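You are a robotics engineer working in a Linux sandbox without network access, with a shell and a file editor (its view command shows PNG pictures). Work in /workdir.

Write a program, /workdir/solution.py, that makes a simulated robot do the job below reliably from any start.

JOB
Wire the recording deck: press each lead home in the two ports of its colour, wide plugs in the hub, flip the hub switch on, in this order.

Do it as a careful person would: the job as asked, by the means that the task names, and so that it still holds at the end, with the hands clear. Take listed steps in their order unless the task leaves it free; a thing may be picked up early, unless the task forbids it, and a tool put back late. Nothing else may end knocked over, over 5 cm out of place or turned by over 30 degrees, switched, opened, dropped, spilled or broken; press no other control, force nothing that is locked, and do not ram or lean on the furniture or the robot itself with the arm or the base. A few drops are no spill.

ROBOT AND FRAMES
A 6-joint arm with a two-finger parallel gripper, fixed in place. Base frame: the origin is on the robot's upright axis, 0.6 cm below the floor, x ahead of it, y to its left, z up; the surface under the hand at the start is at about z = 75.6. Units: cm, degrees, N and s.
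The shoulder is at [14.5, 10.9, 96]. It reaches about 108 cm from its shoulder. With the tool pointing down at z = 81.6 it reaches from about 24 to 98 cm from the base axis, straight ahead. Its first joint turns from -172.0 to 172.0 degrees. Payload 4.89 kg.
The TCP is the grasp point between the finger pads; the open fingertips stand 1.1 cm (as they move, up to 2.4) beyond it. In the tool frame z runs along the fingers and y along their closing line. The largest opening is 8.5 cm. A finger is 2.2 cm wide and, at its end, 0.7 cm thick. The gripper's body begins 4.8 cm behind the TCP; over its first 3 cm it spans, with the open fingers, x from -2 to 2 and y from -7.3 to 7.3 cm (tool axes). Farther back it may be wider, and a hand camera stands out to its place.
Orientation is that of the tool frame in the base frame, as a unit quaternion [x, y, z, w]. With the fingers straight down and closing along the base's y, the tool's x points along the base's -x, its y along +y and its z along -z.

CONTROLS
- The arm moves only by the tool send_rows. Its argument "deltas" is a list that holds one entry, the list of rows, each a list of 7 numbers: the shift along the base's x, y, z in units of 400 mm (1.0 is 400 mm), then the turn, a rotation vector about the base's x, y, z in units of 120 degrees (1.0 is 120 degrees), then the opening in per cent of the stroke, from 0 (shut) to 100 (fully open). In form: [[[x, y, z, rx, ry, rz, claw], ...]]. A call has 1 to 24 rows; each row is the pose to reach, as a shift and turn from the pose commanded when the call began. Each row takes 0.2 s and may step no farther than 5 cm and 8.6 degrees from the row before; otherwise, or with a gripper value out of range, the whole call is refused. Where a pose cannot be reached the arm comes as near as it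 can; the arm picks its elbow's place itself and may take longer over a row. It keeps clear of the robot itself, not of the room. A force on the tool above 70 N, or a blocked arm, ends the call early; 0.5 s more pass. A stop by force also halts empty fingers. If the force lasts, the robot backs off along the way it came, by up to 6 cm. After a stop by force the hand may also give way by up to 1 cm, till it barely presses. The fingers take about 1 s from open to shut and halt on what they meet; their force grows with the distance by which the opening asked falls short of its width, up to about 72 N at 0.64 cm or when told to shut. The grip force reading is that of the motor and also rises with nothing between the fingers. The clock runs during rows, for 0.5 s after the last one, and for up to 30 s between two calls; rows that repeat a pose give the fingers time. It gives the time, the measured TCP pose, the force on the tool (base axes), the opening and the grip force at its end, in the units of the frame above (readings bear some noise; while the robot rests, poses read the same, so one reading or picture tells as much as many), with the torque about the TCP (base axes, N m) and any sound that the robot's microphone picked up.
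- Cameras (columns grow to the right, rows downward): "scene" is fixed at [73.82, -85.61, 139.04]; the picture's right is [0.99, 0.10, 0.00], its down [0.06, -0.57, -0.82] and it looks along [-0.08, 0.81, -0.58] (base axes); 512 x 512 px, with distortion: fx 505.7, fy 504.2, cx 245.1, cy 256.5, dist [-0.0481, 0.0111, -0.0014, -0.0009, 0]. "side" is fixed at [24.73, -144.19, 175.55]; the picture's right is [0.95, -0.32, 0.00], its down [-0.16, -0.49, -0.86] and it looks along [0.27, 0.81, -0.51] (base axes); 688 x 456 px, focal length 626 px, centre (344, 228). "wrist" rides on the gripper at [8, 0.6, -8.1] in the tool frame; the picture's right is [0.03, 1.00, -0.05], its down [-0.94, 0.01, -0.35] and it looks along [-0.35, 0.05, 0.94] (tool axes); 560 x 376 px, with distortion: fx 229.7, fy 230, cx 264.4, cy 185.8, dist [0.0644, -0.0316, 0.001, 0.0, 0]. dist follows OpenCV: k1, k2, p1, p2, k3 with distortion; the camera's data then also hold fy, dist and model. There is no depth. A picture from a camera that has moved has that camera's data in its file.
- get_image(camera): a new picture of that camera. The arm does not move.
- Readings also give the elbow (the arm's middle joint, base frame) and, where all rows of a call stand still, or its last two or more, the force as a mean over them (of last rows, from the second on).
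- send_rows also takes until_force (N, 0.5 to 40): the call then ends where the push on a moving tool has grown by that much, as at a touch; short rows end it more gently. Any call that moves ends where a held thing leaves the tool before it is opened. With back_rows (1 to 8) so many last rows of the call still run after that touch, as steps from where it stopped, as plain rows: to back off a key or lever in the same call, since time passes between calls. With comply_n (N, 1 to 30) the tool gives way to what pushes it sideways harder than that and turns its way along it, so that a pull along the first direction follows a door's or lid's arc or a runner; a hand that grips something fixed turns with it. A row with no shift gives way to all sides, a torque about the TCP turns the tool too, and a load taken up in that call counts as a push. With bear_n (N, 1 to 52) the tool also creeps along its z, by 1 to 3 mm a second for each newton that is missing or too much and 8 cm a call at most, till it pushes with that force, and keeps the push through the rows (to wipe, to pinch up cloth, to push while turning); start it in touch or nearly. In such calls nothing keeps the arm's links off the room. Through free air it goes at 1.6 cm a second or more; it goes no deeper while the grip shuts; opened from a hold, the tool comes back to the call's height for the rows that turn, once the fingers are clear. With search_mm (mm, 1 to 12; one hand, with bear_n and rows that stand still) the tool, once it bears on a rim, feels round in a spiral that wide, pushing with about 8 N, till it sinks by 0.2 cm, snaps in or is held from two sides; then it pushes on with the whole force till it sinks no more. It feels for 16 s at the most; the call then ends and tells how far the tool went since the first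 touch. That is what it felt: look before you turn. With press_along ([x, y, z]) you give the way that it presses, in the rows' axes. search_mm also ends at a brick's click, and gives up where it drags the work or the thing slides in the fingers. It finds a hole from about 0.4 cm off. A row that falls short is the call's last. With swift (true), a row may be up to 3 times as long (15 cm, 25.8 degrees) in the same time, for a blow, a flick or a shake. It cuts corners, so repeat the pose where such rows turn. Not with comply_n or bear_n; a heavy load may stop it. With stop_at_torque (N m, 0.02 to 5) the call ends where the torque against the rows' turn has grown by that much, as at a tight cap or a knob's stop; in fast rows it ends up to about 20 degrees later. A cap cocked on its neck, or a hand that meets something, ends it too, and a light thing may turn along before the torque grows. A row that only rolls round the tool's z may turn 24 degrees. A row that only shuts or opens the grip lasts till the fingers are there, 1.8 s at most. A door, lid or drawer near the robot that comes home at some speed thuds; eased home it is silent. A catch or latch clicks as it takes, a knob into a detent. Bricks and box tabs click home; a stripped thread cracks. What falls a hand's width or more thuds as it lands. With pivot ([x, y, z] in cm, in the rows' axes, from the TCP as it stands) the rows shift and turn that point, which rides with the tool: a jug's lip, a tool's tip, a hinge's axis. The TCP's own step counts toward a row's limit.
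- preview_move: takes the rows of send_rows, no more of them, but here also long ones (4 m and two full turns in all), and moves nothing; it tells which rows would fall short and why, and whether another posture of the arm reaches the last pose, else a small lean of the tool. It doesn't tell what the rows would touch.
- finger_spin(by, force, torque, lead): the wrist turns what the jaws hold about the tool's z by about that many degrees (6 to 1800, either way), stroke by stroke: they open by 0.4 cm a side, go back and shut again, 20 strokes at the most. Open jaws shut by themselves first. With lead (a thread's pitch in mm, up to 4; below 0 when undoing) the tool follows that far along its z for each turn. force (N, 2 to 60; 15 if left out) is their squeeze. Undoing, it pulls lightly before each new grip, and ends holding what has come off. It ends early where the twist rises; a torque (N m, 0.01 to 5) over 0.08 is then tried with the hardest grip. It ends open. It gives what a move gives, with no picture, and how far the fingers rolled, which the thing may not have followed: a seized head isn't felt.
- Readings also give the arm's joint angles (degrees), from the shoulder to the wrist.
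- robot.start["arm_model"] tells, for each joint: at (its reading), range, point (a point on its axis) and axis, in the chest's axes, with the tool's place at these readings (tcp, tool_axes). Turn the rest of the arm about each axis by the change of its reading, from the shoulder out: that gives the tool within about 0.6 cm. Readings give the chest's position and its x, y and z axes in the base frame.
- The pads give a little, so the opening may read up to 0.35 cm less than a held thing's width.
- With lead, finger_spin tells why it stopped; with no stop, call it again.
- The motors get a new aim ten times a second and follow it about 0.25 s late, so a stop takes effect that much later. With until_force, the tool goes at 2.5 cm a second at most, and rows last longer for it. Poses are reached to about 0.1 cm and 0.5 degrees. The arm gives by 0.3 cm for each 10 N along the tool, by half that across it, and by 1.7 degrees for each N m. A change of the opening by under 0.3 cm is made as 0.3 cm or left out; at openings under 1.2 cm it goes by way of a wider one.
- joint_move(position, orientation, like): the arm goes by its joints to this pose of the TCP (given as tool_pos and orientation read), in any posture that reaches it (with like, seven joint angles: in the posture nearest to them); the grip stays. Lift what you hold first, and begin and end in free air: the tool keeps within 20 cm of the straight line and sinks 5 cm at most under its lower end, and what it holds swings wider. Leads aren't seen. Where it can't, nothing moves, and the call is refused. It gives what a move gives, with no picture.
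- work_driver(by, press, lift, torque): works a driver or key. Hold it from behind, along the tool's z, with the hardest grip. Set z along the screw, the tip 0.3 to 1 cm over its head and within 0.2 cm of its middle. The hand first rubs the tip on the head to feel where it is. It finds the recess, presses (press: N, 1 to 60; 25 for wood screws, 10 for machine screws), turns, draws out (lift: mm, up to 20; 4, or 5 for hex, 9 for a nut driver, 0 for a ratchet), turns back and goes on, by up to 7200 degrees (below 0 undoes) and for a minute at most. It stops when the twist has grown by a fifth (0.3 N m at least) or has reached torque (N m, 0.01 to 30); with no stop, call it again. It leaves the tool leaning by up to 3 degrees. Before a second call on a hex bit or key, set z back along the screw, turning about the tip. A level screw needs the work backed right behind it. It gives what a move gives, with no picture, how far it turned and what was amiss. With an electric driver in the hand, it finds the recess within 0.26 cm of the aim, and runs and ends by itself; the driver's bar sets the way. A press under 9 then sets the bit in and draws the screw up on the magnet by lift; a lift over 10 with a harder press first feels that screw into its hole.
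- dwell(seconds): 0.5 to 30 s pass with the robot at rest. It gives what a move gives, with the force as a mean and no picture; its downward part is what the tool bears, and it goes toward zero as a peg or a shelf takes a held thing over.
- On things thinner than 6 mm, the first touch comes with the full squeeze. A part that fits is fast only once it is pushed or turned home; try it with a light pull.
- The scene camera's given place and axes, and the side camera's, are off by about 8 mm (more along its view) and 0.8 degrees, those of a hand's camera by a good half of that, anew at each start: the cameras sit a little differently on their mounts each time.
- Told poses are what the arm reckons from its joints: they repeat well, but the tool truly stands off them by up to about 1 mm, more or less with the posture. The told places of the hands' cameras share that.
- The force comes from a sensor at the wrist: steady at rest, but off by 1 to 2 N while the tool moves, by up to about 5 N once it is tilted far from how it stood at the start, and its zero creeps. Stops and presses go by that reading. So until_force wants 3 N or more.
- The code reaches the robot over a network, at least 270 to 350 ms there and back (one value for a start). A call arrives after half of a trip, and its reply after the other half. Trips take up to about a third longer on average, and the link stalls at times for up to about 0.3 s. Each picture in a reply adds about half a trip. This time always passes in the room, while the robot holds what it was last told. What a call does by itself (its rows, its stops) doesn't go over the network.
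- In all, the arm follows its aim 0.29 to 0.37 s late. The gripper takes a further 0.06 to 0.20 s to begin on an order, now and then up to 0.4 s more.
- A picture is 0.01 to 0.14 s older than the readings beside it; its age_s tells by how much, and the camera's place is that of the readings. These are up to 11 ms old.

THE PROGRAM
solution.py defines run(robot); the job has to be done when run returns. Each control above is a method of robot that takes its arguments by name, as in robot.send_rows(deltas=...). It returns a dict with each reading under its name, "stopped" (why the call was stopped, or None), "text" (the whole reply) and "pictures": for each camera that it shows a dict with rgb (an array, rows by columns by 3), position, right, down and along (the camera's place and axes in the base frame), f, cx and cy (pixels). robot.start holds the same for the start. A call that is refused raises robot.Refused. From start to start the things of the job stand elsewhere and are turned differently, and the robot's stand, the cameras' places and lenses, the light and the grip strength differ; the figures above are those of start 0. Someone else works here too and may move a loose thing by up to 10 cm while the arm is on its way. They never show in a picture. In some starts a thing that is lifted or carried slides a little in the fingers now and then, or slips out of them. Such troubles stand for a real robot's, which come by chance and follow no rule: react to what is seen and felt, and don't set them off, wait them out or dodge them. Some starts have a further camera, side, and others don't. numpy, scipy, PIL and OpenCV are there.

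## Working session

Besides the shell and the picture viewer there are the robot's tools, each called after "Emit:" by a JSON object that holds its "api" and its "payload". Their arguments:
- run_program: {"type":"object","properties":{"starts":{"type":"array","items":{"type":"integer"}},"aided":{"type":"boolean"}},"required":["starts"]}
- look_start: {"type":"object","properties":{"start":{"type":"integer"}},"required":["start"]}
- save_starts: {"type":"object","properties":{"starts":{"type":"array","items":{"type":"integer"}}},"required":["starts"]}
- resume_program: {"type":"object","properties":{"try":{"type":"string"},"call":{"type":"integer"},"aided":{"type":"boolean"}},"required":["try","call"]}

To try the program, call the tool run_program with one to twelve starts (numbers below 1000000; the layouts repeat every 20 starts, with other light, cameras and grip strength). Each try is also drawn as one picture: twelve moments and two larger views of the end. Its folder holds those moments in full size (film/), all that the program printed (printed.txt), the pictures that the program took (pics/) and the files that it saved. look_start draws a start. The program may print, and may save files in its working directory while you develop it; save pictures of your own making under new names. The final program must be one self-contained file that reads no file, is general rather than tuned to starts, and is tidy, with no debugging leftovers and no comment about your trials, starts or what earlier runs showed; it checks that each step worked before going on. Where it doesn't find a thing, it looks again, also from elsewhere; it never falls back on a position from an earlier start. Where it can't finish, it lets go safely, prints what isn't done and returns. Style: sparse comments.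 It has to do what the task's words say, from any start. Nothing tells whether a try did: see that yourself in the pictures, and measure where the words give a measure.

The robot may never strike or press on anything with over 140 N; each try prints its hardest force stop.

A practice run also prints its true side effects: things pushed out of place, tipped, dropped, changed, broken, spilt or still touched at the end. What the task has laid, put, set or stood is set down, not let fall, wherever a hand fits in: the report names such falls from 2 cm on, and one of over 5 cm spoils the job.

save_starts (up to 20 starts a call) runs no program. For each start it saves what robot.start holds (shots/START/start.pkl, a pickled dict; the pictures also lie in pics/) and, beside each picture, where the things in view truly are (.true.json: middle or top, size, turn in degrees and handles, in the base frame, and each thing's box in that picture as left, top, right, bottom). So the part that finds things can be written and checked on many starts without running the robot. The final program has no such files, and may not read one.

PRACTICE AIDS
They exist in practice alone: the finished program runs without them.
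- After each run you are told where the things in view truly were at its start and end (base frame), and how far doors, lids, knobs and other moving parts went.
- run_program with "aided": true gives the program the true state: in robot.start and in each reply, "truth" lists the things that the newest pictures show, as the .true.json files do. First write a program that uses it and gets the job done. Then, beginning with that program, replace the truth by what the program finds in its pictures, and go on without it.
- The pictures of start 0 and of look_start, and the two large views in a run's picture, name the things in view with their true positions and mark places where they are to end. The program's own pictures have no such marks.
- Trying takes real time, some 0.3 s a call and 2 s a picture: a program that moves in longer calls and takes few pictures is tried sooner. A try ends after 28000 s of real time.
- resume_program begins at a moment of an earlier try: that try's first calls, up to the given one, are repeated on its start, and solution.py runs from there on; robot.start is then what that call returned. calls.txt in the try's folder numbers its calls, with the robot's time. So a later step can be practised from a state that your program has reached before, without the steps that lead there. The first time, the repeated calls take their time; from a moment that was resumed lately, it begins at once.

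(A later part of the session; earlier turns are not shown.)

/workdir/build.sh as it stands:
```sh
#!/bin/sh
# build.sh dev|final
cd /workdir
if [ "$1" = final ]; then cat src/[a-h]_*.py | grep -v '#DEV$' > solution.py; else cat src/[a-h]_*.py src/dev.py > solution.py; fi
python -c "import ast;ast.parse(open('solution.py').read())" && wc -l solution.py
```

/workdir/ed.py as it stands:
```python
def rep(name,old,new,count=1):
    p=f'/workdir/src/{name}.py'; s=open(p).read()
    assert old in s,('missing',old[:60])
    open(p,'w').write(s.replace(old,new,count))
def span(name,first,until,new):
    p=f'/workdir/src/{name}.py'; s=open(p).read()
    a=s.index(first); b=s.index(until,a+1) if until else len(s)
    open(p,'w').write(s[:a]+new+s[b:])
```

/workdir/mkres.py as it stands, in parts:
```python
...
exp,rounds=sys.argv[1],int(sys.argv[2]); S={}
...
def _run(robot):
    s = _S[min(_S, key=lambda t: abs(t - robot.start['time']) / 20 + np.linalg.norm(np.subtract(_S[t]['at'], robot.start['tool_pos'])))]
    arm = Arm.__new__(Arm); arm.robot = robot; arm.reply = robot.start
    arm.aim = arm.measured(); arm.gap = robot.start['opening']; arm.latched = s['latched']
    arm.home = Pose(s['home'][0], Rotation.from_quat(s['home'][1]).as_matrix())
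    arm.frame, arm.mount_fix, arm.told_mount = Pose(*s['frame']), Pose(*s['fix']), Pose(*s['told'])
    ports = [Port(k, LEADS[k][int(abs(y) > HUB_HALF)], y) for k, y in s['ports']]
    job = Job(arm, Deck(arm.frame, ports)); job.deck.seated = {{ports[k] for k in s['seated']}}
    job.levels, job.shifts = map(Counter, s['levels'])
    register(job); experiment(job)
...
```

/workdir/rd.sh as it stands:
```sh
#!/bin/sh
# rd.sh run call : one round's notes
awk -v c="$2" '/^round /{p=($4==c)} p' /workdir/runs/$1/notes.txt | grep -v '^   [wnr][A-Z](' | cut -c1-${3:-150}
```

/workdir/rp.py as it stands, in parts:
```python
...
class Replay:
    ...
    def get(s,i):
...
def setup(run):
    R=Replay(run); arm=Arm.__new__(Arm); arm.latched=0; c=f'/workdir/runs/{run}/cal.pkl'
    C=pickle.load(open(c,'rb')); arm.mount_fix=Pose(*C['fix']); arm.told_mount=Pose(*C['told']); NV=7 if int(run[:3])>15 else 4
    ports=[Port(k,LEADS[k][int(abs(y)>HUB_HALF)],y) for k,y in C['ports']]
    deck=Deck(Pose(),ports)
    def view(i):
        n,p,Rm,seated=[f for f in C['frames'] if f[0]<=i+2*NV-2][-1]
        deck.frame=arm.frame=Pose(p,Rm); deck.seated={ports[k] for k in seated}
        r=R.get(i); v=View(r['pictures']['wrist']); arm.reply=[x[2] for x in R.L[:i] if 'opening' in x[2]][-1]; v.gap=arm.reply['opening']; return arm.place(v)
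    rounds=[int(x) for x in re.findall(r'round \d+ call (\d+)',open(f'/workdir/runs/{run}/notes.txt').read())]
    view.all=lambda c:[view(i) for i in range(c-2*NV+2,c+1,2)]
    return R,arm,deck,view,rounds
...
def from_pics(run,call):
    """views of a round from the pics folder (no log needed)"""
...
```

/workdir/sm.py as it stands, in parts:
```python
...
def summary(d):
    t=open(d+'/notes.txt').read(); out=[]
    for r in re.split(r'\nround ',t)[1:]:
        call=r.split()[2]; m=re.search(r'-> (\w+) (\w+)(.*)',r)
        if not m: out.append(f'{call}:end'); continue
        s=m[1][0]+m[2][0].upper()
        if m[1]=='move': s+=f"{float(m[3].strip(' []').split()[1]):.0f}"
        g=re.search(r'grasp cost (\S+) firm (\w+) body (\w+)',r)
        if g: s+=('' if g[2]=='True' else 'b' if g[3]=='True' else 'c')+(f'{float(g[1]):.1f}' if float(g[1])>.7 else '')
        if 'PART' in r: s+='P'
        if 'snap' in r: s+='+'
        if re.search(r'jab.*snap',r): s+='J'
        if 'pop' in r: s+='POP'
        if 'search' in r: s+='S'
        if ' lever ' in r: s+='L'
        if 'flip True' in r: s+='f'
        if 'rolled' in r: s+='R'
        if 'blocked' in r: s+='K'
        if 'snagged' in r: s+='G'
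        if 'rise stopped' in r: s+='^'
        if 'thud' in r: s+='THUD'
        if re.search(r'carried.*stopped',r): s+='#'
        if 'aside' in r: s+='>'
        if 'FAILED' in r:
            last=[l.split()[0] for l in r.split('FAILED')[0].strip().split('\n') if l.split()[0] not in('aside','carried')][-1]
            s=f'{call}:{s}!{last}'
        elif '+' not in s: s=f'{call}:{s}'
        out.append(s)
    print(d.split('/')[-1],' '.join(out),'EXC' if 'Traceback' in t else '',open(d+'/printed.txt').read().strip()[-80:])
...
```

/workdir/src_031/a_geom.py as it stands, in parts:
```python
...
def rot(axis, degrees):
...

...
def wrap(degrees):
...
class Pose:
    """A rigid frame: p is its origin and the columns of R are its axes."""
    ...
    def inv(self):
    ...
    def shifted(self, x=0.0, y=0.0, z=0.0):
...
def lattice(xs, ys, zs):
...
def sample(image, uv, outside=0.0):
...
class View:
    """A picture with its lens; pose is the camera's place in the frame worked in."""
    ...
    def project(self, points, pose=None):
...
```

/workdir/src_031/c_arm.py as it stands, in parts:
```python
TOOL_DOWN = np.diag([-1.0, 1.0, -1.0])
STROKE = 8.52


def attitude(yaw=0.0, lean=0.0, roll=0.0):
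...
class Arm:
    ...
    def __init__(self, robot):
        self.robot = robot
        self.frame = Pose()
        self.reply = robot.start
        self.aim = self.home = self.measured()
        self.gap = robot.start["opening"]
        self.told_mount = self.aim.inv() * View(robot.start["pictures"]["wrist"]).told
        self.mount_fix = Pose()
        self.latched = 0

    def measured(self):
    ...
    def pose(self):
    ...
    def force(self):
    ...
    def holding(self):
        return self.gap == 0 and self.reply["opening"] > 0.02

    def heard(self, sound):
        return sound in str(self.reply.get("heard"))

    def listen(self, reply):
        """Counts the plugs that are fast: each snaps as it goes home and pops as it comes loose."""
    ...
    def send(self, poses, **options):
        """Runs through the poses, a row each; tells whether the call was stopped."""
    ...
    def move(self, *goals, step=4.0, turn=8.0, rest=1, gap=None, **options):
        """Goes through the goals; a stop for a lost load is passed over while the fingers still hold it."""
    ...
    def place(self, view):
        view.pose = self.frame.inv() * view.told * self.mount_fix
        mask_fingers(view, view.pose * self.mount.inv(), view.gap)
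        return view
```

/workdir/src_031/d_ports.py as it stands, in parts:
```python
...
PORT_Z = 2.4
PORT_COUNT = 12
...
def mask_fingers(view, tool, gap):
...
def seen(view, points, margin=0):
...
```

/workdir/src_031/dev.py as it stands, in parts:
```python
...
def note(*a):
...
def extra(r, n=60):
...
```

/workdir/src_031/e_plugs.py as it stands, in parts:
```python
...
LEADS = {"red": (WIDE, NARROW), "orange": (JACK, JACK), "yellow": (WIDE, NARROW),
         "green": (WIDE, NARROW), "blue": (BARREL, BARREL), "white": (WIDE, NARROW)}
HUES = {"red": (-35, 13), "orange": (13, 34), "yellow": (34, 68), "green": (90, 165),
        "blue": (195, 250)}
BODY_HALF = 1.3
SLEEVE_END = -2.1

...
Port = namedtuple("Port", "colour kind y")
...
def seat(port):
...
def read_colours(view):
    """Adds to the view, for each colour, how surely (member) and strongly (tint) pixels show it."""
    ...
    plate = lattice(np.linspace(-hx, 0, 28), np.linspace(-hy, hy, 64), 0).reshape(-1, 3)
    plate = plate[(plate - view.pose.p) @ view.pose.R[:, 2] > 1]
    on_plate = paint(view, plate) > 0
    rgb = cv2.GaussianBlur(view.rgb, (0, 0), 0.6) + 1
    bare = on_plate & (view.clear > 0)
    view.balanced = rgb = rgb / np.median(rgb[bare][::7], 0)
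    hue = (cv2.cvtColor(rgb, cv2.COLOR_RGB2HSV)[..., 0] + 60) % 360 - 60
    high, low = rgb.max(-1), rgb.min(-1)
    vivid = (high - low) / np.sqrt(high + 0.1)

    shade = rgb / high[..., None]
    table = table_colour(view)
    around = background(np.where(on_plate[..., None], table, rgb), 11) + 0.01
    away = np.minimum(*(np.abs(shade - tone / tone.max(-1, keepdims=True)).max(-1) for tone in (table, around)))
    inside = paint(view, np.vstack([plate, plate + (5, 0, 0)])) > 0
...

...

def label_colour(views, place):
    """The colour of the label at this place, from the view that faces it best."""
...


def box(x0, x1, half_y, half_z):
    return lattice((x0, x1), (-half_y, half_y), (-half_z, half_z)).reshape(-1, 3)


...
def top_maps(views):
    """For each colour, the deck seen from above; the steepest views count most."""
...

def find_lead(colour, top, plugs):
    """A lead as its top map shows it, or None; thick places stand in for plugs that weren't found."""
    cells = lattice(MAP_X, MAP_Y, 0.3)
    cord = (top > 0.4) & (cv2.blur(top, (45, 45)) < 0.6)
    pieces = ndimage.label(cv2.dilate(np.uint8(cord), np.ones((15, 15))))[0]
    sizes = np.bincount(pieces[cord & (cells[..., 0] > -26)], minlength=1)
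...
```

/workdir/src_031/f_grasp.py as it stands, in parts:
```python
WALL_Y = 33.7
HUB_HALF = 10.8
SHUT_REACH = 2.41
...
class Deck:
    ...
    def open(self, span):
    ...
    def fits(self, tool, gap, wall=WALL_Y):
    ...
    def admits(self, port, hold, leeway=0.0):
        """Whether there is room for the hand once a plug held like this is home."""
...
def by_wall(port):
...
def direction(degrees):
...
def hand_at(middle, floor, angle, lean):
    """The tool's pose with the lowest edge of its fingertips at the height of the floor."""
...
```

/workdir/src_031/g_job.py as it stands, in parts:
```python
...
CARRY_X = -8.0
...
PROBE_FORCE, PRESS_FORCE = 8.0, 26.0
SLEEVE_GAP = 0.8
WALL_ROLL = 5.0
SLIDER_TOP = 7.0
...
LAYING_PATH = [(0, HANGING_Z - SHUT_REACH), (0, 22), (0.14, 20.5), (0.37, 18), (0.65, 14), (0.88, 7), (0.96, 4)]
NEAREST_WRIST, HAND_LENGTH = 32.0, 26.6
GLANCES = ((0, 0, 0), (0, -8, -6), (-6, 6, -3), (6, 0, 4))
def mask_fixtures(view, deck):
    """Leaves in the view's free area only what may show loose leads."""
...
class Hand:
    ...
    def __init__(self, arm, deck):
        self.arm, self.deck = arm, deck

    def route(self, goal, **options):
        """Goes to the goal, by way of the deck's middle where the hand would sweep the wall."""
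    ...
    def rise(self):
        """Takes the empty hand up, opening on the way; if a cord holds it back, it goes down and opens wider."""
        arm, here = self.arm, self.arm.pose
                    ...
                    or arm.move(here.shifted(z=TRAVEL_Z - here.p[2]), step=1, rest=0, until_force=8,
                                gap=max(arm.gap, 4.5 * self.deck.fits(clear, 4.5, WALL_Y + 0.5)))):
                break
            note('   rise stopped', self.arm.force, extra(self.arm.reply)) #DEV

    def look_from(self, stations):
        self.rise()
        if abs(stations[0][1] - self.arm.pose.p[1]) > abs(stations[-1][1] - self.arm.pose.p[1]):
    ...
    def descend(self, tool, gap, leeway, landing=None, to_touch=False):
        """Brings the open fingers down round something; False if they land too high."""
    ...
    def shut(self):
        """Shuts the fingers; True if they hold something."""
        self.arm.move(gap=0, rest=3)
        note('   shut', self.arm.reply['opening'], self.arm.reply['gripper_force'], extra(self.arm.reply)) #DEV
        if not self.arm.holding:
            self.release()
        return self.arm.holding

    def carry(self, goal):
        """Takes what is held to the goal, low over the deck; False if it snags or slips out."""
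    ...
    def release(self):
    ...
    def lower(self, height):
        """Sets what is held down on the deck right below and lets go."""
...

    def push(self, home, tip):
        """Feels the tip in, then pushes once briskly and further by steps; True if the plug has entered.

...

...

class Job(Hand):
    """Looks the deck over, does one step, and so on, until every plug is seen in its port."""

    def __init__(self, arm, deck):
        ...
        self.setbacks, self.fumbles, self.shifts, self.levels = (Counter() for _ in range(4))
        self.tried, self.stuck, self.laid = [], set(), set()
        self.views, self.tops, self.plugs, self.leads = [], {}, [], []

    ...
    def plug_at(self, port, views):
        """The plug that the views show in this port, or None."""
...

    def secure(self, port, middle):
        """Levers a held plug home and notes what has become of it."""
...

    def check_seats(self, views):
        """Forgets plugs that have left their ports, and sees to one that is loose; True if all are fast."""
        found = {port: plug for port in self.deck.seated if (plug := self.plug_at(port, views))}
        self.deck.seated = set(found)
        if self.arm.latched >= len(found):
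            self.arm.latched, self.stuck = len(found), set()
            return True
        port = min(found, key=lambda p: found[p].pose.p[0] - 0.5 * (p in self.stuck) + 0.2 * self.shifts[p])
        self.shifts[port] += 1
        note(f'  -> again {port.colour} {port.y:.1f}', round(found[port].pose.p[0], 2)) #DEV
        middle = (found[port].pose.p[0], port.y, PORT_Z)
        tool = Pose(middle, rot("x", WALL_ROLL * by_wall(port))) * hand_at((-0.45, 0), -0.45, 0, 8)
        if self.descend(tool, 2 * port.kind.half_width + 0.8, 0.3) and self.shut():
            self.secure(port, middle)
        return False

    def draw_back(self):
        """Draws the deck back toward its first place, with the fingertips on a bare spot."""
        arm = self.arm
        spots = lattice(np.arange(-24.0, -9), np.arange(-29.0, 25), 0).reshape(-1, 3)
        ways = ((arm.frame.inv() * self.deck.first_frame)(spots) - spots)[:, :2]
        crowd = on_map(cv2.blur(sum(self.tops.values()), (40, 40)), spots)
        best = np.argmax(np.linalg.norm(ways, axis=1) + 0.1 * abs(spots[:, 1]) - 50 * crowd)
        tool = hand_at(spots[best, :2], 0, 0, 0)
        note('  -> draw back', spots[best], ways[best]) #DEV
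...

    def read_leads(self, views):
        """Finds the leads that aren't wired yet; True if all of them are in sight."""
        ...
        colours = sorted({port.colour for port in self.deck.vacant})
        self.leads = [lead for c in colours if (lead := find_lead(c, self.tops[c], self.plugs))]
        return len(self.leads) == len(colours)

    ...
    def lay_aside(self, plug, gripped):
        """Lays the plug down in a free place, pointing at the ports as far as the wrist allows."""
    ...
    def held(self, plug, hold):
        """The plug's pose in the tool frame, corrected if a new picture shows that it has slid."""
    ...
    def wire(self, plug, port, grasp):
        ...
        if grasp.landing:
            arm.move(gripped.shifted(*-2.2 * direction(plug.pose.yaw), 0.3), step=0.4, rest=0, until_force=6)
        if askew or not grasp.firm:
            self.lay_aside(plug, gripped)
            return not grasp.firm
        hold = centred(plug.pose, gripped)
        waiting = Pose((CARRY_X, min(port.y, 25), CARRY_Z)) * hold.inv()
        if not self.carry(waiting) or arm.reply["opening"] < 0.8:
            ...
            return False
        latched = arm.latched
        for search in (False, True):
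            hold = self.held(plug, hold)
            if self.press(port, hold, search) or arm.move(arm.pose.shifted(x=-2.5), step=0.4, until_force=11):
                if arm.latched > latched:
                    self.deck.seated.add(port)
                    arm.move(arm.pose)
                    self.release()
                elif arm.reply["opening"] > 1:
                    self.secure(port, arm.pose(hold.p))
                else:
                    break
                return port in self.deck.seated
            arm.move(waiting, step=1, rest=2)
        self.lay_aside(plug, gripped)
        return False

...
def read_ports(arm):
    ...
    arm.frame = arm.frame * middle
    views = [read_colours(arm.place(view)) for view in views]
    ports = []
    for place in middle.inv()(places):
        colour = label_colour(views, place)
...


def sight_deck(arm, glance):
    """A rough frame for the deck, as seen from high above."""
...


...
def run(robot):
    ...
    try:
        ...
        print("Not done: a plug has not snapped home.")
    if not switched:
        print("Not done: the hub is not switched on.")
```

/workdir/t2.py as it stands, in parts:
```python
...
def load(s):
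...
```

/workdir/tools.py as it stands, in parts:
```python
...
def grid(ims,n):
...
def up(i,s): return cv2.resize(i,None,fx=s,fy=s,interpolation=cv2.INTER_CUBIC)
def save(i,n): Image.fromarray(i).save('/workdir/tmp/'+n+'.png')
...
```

```bash
cd /workdir && python - <<'E'
from ed import *
rep('e_plugs','''    vivid = (high - low) / np.sqrt(high + 0.1)
''','''    vivid = (high - low) / np.sqrt(high + 0.1)
    view.lead_hues = hue[bare & (vivid > 0.6)]
    hue -= view.cast
''')
rep('e_plugs','''def label_colour(''','''def colour_cast(views):
    """How far the light shifts the hues of the red, orange and yellow leads, which lie close together."""
    offsets = np.concatenate([view.lead_hues for view in views])[::5, None] - WARM_HUES
    return max(range(-8, 10), key=lambda cast: np.sqrt(np.exp(-((offsets - cast) / 5) ** 2).sum(0)).sum() - 0.01 * abs(cast))


def label_colour(''')
rep('e_plugs','''"red": (-35, 13), "orange": (13, 34), "yellow": (34, 68)''','''"red": (-35, 12), "orange": (12, 33), "yellow": (33, 68)''')
rep('e_plugs','''BODY_HALF = 1.3
''','''WARM_HUES = (3, 21, 45)
BODY_HALF = 1.3
''')
rep('c_arm','''        self.latched = 0
''','''        self.cast = 0
        self.latched = 0
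''')
rep('c_arm','''        mask_fingers(view, view.pose''','''        view.cast = self.cast
        mask_fingers(view, view.pose''')
rep('g_job','''    views = [read_colours(arm.place(view)) for view in views]
    ports = []''','''    views = [read_colours(arm.place(view)) for view in views]
    arm.cast = colour_cast(views)
    ports = []''')
rep('e_plugs','''def find_lead(colour, top, plugs):''','''def find_lead(colour, tops, plugs):''')
rep('e_plugs','''    cord = (top > 0.4) & (cv2.blur(top, (45, 45)) < 0.6)
''','''    top, rival = tops[colour], np.max([tops[other] for other in tops if other != colour], 0)
    cord = (top > 0.4) & (cv2.blur(top, (45, 45)) < 0.6) & (cv2.blur(top - 0.8 * rival, (5, 5)) > 0)
''')
rep('g_job','find_lead(c, self.tops[c], self.plugs)','find_lead(c, self.tops, self.plugs)')
E
sed -i 's/arm.latched=0;/arm.latched=0; arm.cast=0;/' rp.py; sed -i "s/arm.latched = s\['latched'\]/arm.latched = s['latched']; arm.cast = 0/" mkres.py; ./build.sh dev; python - <<'E'
from rp import *
arm,deck,vs=from_pics('031_start1',138)
for cast in (0,-4):
    arm.cast=cast
    vs=[mask_fixtures(read_colours(arm.place(v)),deck) for v in vs]; tops=top_maps(vs)
    print([(c,find_lead(c,tops,[]).lane,len(find_lead(c,tops,[]).cord)) for c in tops])
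for run in sorted(glob.glob('runs/031*'))+['runs/026_start3','runs/026_start15','runs/018_start8','runs/018_start9','runs/018_start13']:
    run=run[5:]
    call=pickle.load(open(f'runs/{run}/cal.pkl','rb'))['frames'][0][0]
    arm,deck,vs=from_pics(run,call)
    fs=sorted([(int(os.path.basename(f).split('_')[0]),f) for f in glob.glob(f'/workdir/runs/{run}/pics/*_wrist.png')])[2:15]; ws=[]
    for _,f in fs:
        v=View({**json.load(open(f[:-3]+'json')),'rgb':np.array(Image.open(f))[...,:3]}); v.gap=8.5; ws.append(read_colours(arm.place(v)))
    out=[]
    for c in('red','orange','yellow'):
      for p in deck.ports:
        if p.colour==c:
            place=np.array((0,p.y,PORT_Z)); spots = place + lattice(0, (-0.9, 0, 0.9), (-0.9, 0.9)).reshape(-1, 3)
            w=sorted([v for v in ws if seen(v, spots, 4).all()],key=lambda v: np.linalg.norm(v.pose.p - place))
            rgb = np.median([sample(v.balanced, v.project(spots)) for v in w[:3]], (0, 1))
            out.append(wrap(cv2.cvtColor(np.float32([[rgb]]), cv2.COLOR_RGB2HSV)[0, 0,0]))
    print(run,colour_cast([read_colours(v) for v in vs]),colour_cast(ws),np.array(out).round(0))
E
```

```text
1938 solution.py
[('red', array([-7.8, -1.7]), 1045), ('orange', array([-29.8, -21.1]), 1023), ('yellow', array([25.5, 30.7]), 1113), ('green', array([18. , 27.2]), 912), ('blue', array([-32.2, -20.9]), 839), ('white', array([-0.3,  8.1]), 736)]
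[('red', array([-7.8, -1.7]), 1045), ('orange', array([-29.8, -21.1]), 1054), ('yellow', array([25.5, 30.7]), 1114), ('green', array([18. , 27.2]), 915), ('blue', array([-32.2, -20.9]), 839), ('white', array([-0.3,  8.1]), 736)]
031_start0 -2 -2 [ 4.  7. 23. 23. 45. 44.]
031_start1 -5 -4 [-5. -3. 17. 18. 40. 41.]
031_start14 0 0 [ 8. 10. 26. 26. 48. 46.]
031_start16 -3 -3 [ 6.  8. 25. 25. 45. 45.]
031_start17 2 2 [ 8.  9. 26. 25. 47. 46.]
031_start18 4 3 [ 9. 11. 25. 25. 49. 47.]
031_start19 0 0 [ 1.  0. 19. 21. 43. 43.]
031_start22 2 2 [ 9. 10. 25. 26. 46. 46.]
031_start4 4 3 [ 7.  9. 26. 26. 46. 45.]
031_start7 -2 -2 [ 7.  9. 26. 23. 48. 46.]
026_start3 -3 -3 [ 5.  6. 22. 23. 46. 43.]
026_start15 0 0 [-1.  1. 20. 19. 41. 42.]
018_start8 -2 -2 [ 9. 11. 27. 25. 48. 46.]
018_start9 2 3 [ 3.  4. 23. 22. 45. 43.]
018_start13 -1 -1 [ 5.  4. 22. 23. 46. 45.]
```

```bash
cd /workdir && python - <<'E'
from ed import *
span('e_plugs','def label_colour(','def box(','''def label_colours(views, places):
    """The colours of six labels, one of each: the palest is white, the others go by hue. Empty if they don't fit."""
    shades = []
    for place in places:
        spots = place + lattice(0, (-0.9, 0, 0.9), (-0.9, 0.9)).reshape(-1, 3)
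        facing = sorted((v for v in views if seen(v, spots, 4).all()), key=lambda v: np.linalg.norm(v.pose.p - place))
        if not facing:
            return []
        shades.append(np.median([sample(v.balanced, v.project(spots)) for v in facing[:3]], (0, 1)))
    hues, saturations, _ = cv2.cvtColor(np.float32([shades]), cv2.COLOR_RGB2HSV)[0].T
    hues = np.where(saturations == saturations.min(), np.inf, (hues + 60) % 360 - 60)
    if not all(first - 10 < hue < last + 10 for hue, (first, last) in zip(np.sort(hues), HUES.values())):
        return []
    return [(*HUES, "white")[rank] for rank in hues.argsort().argsort()]


''')
span('g_job','''    ports = []
    for place in middle''','def sight_deck','''    places = middle.inv()(places)
    outer = abs(places[:, 1]) > HUB_HALF
    if outer.sum() != len(LEADS):
        return None
    ports = [Port(colour, LEADS[colour][end], y) for end, group in enumerate((places[~outer], places[outer]))
             for colour, y in zip(label_colours(views, group), group[:, 1])]
    return sorted(ports, key=lambda port: port.y) if len(ports) == PORT_COUNT else None


''')
rep('c_arm','''STROKE = 8.52
''','''STROKE = 8.52
CORD_GAP = 0.18
''')
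rep('c_arm','''return self.gap == 0 and self.reply["opening"] > 0.02''','''return self.gap <= CORD_GAP and self.reply["opening"] > 0.02 and self.reply["gripper_force"] > 2''')
rep('g_job','''        """Shuts the fingers; True if they hold something."""
        self.arm.move(gap=0, rest=3)
        note('   shut', self.arm.reply['opening'], self.arm.reply['gripper_force'], extra(self.arm.reply)) #DEV
        if not self.arm.holding:
            self.release()
        return self.arm.holding
''','''        """Shuts the fingers, and eases them if they squeeze a cord flat; True if they hold something."""
        arm = self.arm
        arm.move(gap=0, rest=3)
        note('   shut', arm.reply['opening'], arm.reply['gripper_force'], extra(arm.reply)) #DEV
        if arm.reply["opening"] < 0.1:
            arm.move(gap=CORD_GAP, rest=10)
            note('   eased', arm.reply['opening'], arm.reply['gripper_force'], extra(arm.reply)) #DEV
        if not arm.holding:
            self.release()
        return arm.holding
''')
rep('g_job','''SLEEVE_GAP = 0.8
''','')
rep('g_job','''NEAREST_WRIST,''','''# Thrusts at a port, from where it begins to resist: the start, the aim and the place of rest.
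THRUSTS = [(0, 1.4, 0.8), (-2.3, 2.0, 1.05), (-3.1, 2.4, 1.25), (-4.1, 2.9, 1.45)]
NEAREST_WRIST,''')
span('g_job','    def push(self','class Job(','''    def approach(self, port, hold, search):
        """Brings the held plug before its port; returns the tool's pose for the plug at home, or None."""
        arm, roll = self.arm, 0
        if not self.deck.admits(port, hold, 0.4):
            return None
        for _ in range(3):
            home = seat(port) * Pose(R=rot("x", roll)) * hold.inv()
            before = home.shifted(x=-port.kind.tip - 0.4)
            above = before.shifted(x=-0.3, z=max(arm.pose.p[2] - before.p[2], 0))
            if not arm.move(above, before, step=0.5, until_force=5):
                break
            note('   blocked', arm.pose.p - before.p, arm.force, extra(arm.reply)) #DEV
            roll = by_wall(port) * min(roll + 2 + 8 * abs(before.p[1] - arm.pose.p[1]), 7)
        else:
            return None
        if search:
            arm.move(rest=3, bear_n=9, search_mm=6, press_along=arm.frame.R[:, 0].tolist())
            arm.aim = arm.measured()
            note('   search', arm.pose.p - home.p, arm.force, arm.reply['opening'], extra(arm.reply, 100)) #DEV
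            home = home.shifted(0, *(arm.pose.p - home.p)[1:])
        return home

    def push(self, home, tip):
        """Feels the tip in until the port resists, then thrusts until the plug snaps home or is blocked.

        Where the light deck gives way instead of the port, a short run-up lets its inertia hold it."""
        arm, latched, thrusts = self.arm, self.arm.latched, list(THRUSTS)
        depth = max(arm.pose.p[0] - home.p[0] + 0.1, 0.15 - tip)
        limit = 0.9
        while thrusts and depth < limit and arm.latched <= latched:
            stopped = arm.move(home.shifted(x=depth), step=0.2, rest=2)
            (reached, *aside), force = arm.pose.p - home.p, -arm.force[0]
            note(f'      {depth:.2f}', arm.pose.p - home.p, arm.force, arm.reply['opening'], extra(arm.reply)) #DEV
            on_rim = force > PROBE_FORCE and reached < max(0.22 - tip, -0.85)
            if stopped or on_rim or force > PRESS_FORCE or arm.latched > latched:
                break
            if force > 4 and reached > -0.58:
                start, aim, depth = max(reached - force / 30, -0.72) + np.array(thrusts.pop(0))
                if start < reached - 1:
                    home = home.shifted(0, *aside)
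                arm.move(home.shifted(x=start), step=0.7, rest=2)
                arm.send([home.shifted(x=x) for x in (aim, depth, depth)], swift=bool(aim - start > 4.9))
                note(f'      jab {start:.2f}', arm.pose.p - home.p, arm.force, extra(arm.reply)) #DEV
                limit = depth + 1.5
            else:
                depth += 0.3

    def draw_back(self, port, home):
        """Takes the deck back to its first place by the held, seated plug, unless plugs have proved too loose for that."""
        arm, latched = self.arm, self.arm.latched
        first = home.shifted(x=(arm.frame.inv() * self.deck.first_frame)((0, port.y, 0))[0])
        if self.plugs_hold and abs(arm.pose.p[0] - first.p[0]) > 1:
            arm.move(arm.pose)
            arm.move(first, step=0.3, until_force=12)
            note('   drawn', first.p - home.p, arm.pose.p - home.p, arm.force, extra(arm.reply)) #DEV
            if arm.latched < latched:
                self.plugs_hold = False
                arm.move(arm.pose.shifted(x=4), step=0.2, until_force=3)
                self.push(arm.pose.shifted(x=0.5), port.kind.tip)

    def resists(self):
        """Pulls lightly at the held plug; if it is fast, the hand returns."""
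        arm, here = self.arm, self.arm.pose
        arm.move(here)
        stopped = arm.move(here.shifted(x=-1.8), step=0.25, rest=2, until_force=7)
        note('   pulled', arm.pose.p - here.p, arm.force, extra(arm.reply)) #DEV
        fast = arm.holding and (stopped or arm.force[0] > 3.5)
        if fast:
            arm.move(here, step=0.25)
        return fast

    def leave(self, port):
        """Lets go of a plug that stays in its port."""
        self.deck.seated.add(port)
        self.arm.move(self.arm.pose)
        self.release()


''')
span('g_job','    def secure(self','    def read_leads(','''    def check_seats(self, views):
        """Forgets plugs that have left their ports, and sees to one that has come loose; True if there is none."""
        arm = self.arm
        depths = {port: plug.pose.p[0] - seat(port).p[0] for port in self.deck.seated if (plug := self.plug_at(port, views))}
        self.deck.seated = set(depths)
        arm.latched = latched = min(arm.latched, len(depths))
        loose = [port for port in depths if latched < len(depths) and depths[port] < -0.1 - 0.2 * self.shifts[port]]
        if not loose:
            return True
        port = min(loose, key=depths.get)
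        self.shifts[port] += 1
        note(f'  -> again {port.colour} {port.y:.1f}', round(depths[port], 2)) #DEV
        home = seat(port) * Pose(R=rot("x", WALL_ROLL * by_wall(port))) * hand_at((-0.45, 0), -0.45, 0, 8)
        if self.descend(home.shifted(x=depths[port]), 2 * port.kind.half_width + 0.8, 0.3) and self.shut():
            if not self.resists():
                self.push(home, port.kind.tip)
            if arm.latched > latched or self.resists():
                self.leave(port)
            else:
                self.carry(Pose((CARRY_X, min(port.y, 25), home.p[2]), home.R))
                self.lower(SHUT_REACH + 0.2)
        return False

''')
span('g_job','''        latched = arm.latched
        for search in''','''        self.lay_aside(plug, gripped)
        return False

    def pinch''','''        for search in (False, True):
            hold, latched = self.held(plug, hold), arm.latched
            if home := self.approach(port, hold, search):
                if arm.latched <= latched:
                    self.push(home, port.kind.tip)
                if arm.latched > latched:
                    self.draw_back(port, home)
                deck_gave = arm.pose.p[0] > home.p[0] + 1
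                if arm.latched > latched or self.resists():
                    self.leave(port)
                    return True
            arm.move(arm.pose.shifted(x=-1), waiting, step=1, rest=2)
            if not arm.holding or (home and deck_gave):
                break
''')
rep('g_job','''        self.arm, self.deck = arm, deck
''','''        self.arm, self.deck = arm, deck
        self.plugs_hold = True
''')
rep('g_job','self.tried, self.stuck, self.laid = [], set(), set()','self.tried, self.laid = [], set()')
rep('c_arm','''    def heard(self, sound):
        return sound in str(self.reply.get("heard"))

''','')
E
grep -n "heard(\|stuck" src/[a-h]_*.py; ./build.sh dev
```

```text
1904 solution.py
```

```bash
cd /workdir && ./rd.sh 031_start22 690; python - <<'E'
from rp import *
R,arm,deck,view,rounds=setup('031_start22'); view(690)
ims=[]
for i in range(690,722):
    n,k,r=R.L[i]
    if 'opening' in r: print(i,arm.frame.inv()(r['tool_pos']),(np.array(r['force'])@arm.frame.R).round(1),r['opening'],r['gripper_force'],extra(r,40))
    elif len(ims)<4: ims.append(R.get(i)['pictures']['wrist']['rgb']); print(i,'pic')
save(grid([up(i,1.4) for i in ims],2),'a')
E
```

```text
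round 20 call 690 t 1599 seated 11 latched 11 slid 0.0
   seat green 14.5 [ 0.14 -0.   -0.02] 0.71 [0.99 0.99 0.98]
   seat blue -27.2 [-0.18 -0.13 -0.04] 0.68 [0.99 0.99 0.97]
  plan 0.0 B[-34,-18]1
   round [ -7.57 -19.21   0.55] 44 score 0.65 grasp 0.8 cost 1.0
  -> round blue to -1.7
   close [-0.01  0.01 -0.  ] 0 0.56
   grasp cost 0.79 firm True body True gap 2.24 PART [ 0.2 -2.3  1.2] [-0.8  -0.    0.22] skew 0 lean 8 z 0.55 
   landed [ 0.03 -0.01  0.06] 
   landed [ 0.04 -0.01 -0.01] 
   shut 1.2 88.4 
   carried [-0.55 -0.57  1.24] 1.2 
   held [ 0.02  0.01 -0.  ] pitch -0.1 score 0.44 kept 0.43 
      -0.85 [-0.85  0.06  0.01] [-0.77 -0.49  1.28] 1.2 
      -0.50 [-0.58  0.03  0.03] [-4.   -1.01  2.1 ] 1.2 
      -0.15 [-0.34  0.    0.  ] [-7.49 -0.82  2.2 ] 1.2 
      jab -0.59 [0.06 0.01 0.03] [-9.73 -1.19  5.5 ] ['heard: snap']
  shift [0.4  3.   0.49] [0.32 3.03 0.53] 20 11
690 pic
691 [ -8.44 -20.09  10.47] [-0.2  0.4  1.1] 4.49 0.1 
692 [ -8.43 -20.04   8.08] [-0.3 -0.1  1.4] 4.49 0.0 
693 pic
694 [ -8.15 -22.29   9.27] [-0.3  0.4  1. ] 0.0 70.2 
695 [ -8.12 -22.29   4.97] [-0.8  0.1  1.6] 0.0 71.0 
696 [ -8.12 -22.27   3.85] [-0.3  0.2  1.5] 0.0 71.3 
697 [ -8.36 -20.01   3.84] [-0.7 -0.4  1.4] 0.0 70.8 
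698 [ -8.35 -20.03   3.83] [-0.2 -0.6  1.5] 2.28 0.0 
699 [ -8.37 -20.     2.6 ] [0.  0.  1.6] 2.28 0.1 
700 [ -8.38 -20.     2.6 ] [-0.4 -0.1  1.7] 1.2 88.4 
701 [ -9.91 -21.55   2.91] [ 0.  -0.1  1.2] 1.2 89.1 
702 [ -9.91 -21.53   6.45] [-0.4 -0.2  0.5] 1.2 88.6 
703 [-9.11 -1.73  6.46] [-0.6 -0.4  1.2] 1.2 88.7 
704 pic
705 [-3.88 -1.63  4.47] [-0.8  0.4  1.3] 1.2 89.1 
706 [-3.33 -1.64  4.46] [-0.6 -0.3  1.3] 1.2 88.5 
707 [-3.06 -1.67  4.48] [-4.2 -1.3  2.3] 1.2 88.7 
708 [-2.82 -1.7   4.45] [-7.6 -0.7  2.2] 1.2 89.3 
709 [-2.85 -1.69  4.4 ] [ 3.8 -0.5  3.6] 1.2 88.8 
710 [-2.42 -1.69  4.48] [-9.7 -1.2  5.5] 1.2 88.6 ['heard: snap']
711 [-2.42 -1.68  4.48] [-1.8 -2.5  1.3] 1.2 89.2 
712 [-2.42 -1.67  4.51] [-1.3 -1.7  1.3] 1.92 0.1 
713 [-2.44 -1.6   6.01] [-0.5 -0.3  0.8] 1.97 0.2 
714 [-2.43 -1.7  10.41] [-1.7 -3.5 -1.4] 4.51 0.1 
715 [-6.16 24.24 12.52] [-0.4  0.5  1.7] 8.52 0.0 
716 pic
717 [-12.63  15.51  11.38] [-0.9  1.1  1. ] 8.52 0.1 
719 [-6.11  6.85 12.57] [-0.4  0.   1.2] 8.52 0.0 
721 [-12.7   -1.82  11.27] [-0.3  0.7  1.1] 8.52 0.1 
```

View /workdir/tmp/a.png

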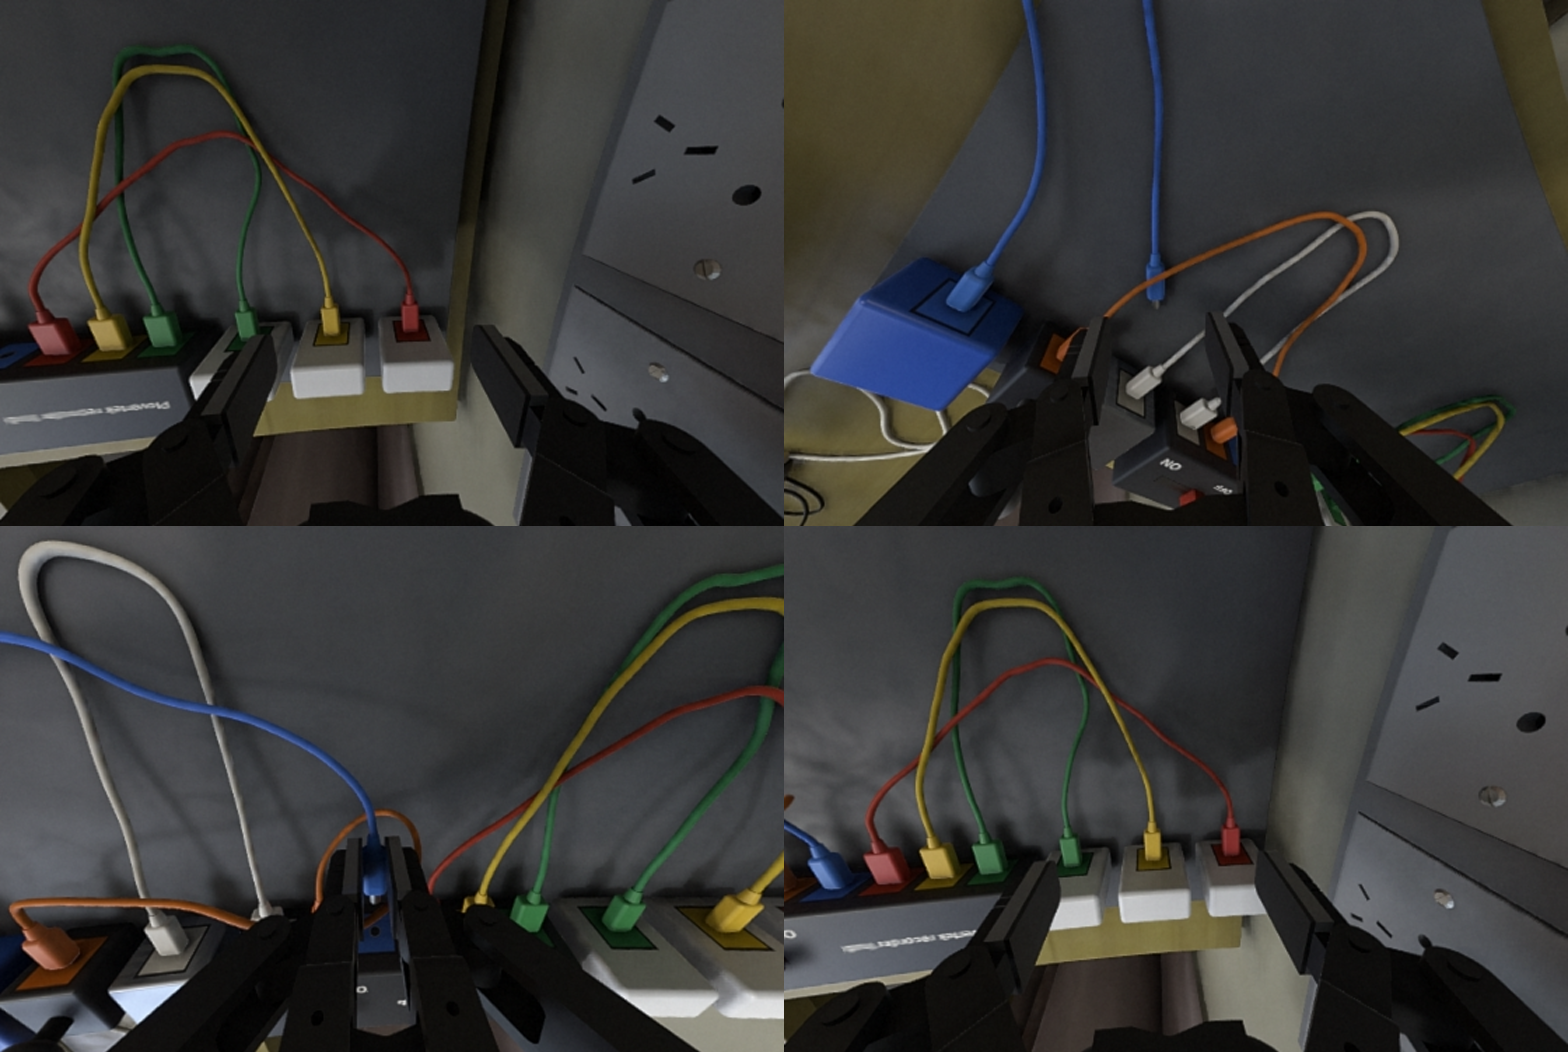

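```bash
cd /workdir && python - <<'E'
from ed import *
rep('g_job','''            arm.move(gripped.shifted(*-2.2 * direction(plug.pose.yaw), 0.3), step=0.4, rest=0, until_force=6)''',
'''            way = -(plug.kind.tip + 2.8) * direction(plug.pose.yaw)
            arm.move(gripped.shifted(*way, 0.2), step=0.4, rest=0, until_force=6)''')
rep('g_job','''        """Takes the empty hand up, opening on the way; if a cord holds it back, it goes down and opens wider."""''',
'''        """Takes the empty hand up, opening on the way, and sheds cords that cling in or round the fingers."""''')
rep('g_job','''gap=max(arm.gap, 4.5 * self.deck.fits(clear, 4.5, WALL_Y + 0.5)))):
                break
''','''gap=max(arm.gap, 4.5 * self.deck.fits(clear, 4.5, WALL_Y + 0.5)))):
                if np.linalg.norm(arm.force[:2]) > 2.5:
                    note('   hooked', arm.force) #DEV
                    arm.move(arm.pose.shifted(z=12), step=1, gap=1.3, until_force=12)
                break
''')
rep('g_job','''    if not switched:
''','''    if deck.slid > 5:
        print("Not done: the deck has slid out of its place.")
    if not switched:
''')
E
python - <<'E'
s=open('/workdir/sm.py').read()
s=s.replace("if re.search(r'jab.*snap',r): s+='J'","s+='J'*r.count(' jab ')+'D'*r.count(' drawn ')+'E'*r.count(' eased ')+'H'*r.count(' hooked ')+'U'*r.count(' pulled ')")
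open('/workdir/sm.py','w').write(s)
E
./build.sh dev; sed -n '/    def wire(self/,/    def pinch/p' src/g_job.py
```

```text
1910 solution.py
    def wire(self, plug, port, grasp):
        """One go at a plug: it ends in its port or on the deck. True if that was the plan."""
        arm = self.arm
        picked = self.pick(plug, port, grasp)
        if not picked:
            return False
        (plug, grasp), gripped = picked, arm.pose
        askew = abs(arm.reply["opening"] - 2 * plug.kind.half_width) > min(0.06 + 0.015 * self.setbacks[port], 0.15)
        if grasp.landing:
            way = -(plug.kind.tip + 2.8) * direction(plug.pose.yaw)
            arm.move(gripped.shifted(*way, 0.2), step=0.4, rest=0, until_force=6)
        if askew or not grasp.firm:
            self.lay_aside(plug, gripped)
            return not grasp.firm
        hold = centred(plug.pose, gripped)
        waiting = Pose((CARRY_X, min(port.y, 25), CARRY_Z)) * hold.inv()
        if not self.carry(waiting) or arm.reply["opening"] < 0.8:
            self.lower(gripped.p[2])
            return False
        for search in (False, True):
            hold, latched = self.held(plug, hold), arm.latched
            if home := self.approach(port, hold, search):
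                if arm.latched <= latched:
                    self.push(home, port.kind.tip)
                if arm.latched > latched:
                    self.draw_back(port, home)
                deck_gave = arm.pose.p[0] > home.p[0] + 1
                if arm.latched > latched or self.resists():
                    self.leave(port)
                    return True
            arm.move(arm.pose.shifted(x=-1), waiting, step=1, rest=2)
            if not arm.holding or (home and deck_gave):
                break
        self.lay_aside(plug, gripped)
        return False

    def pinch(self, lead, wish):
```

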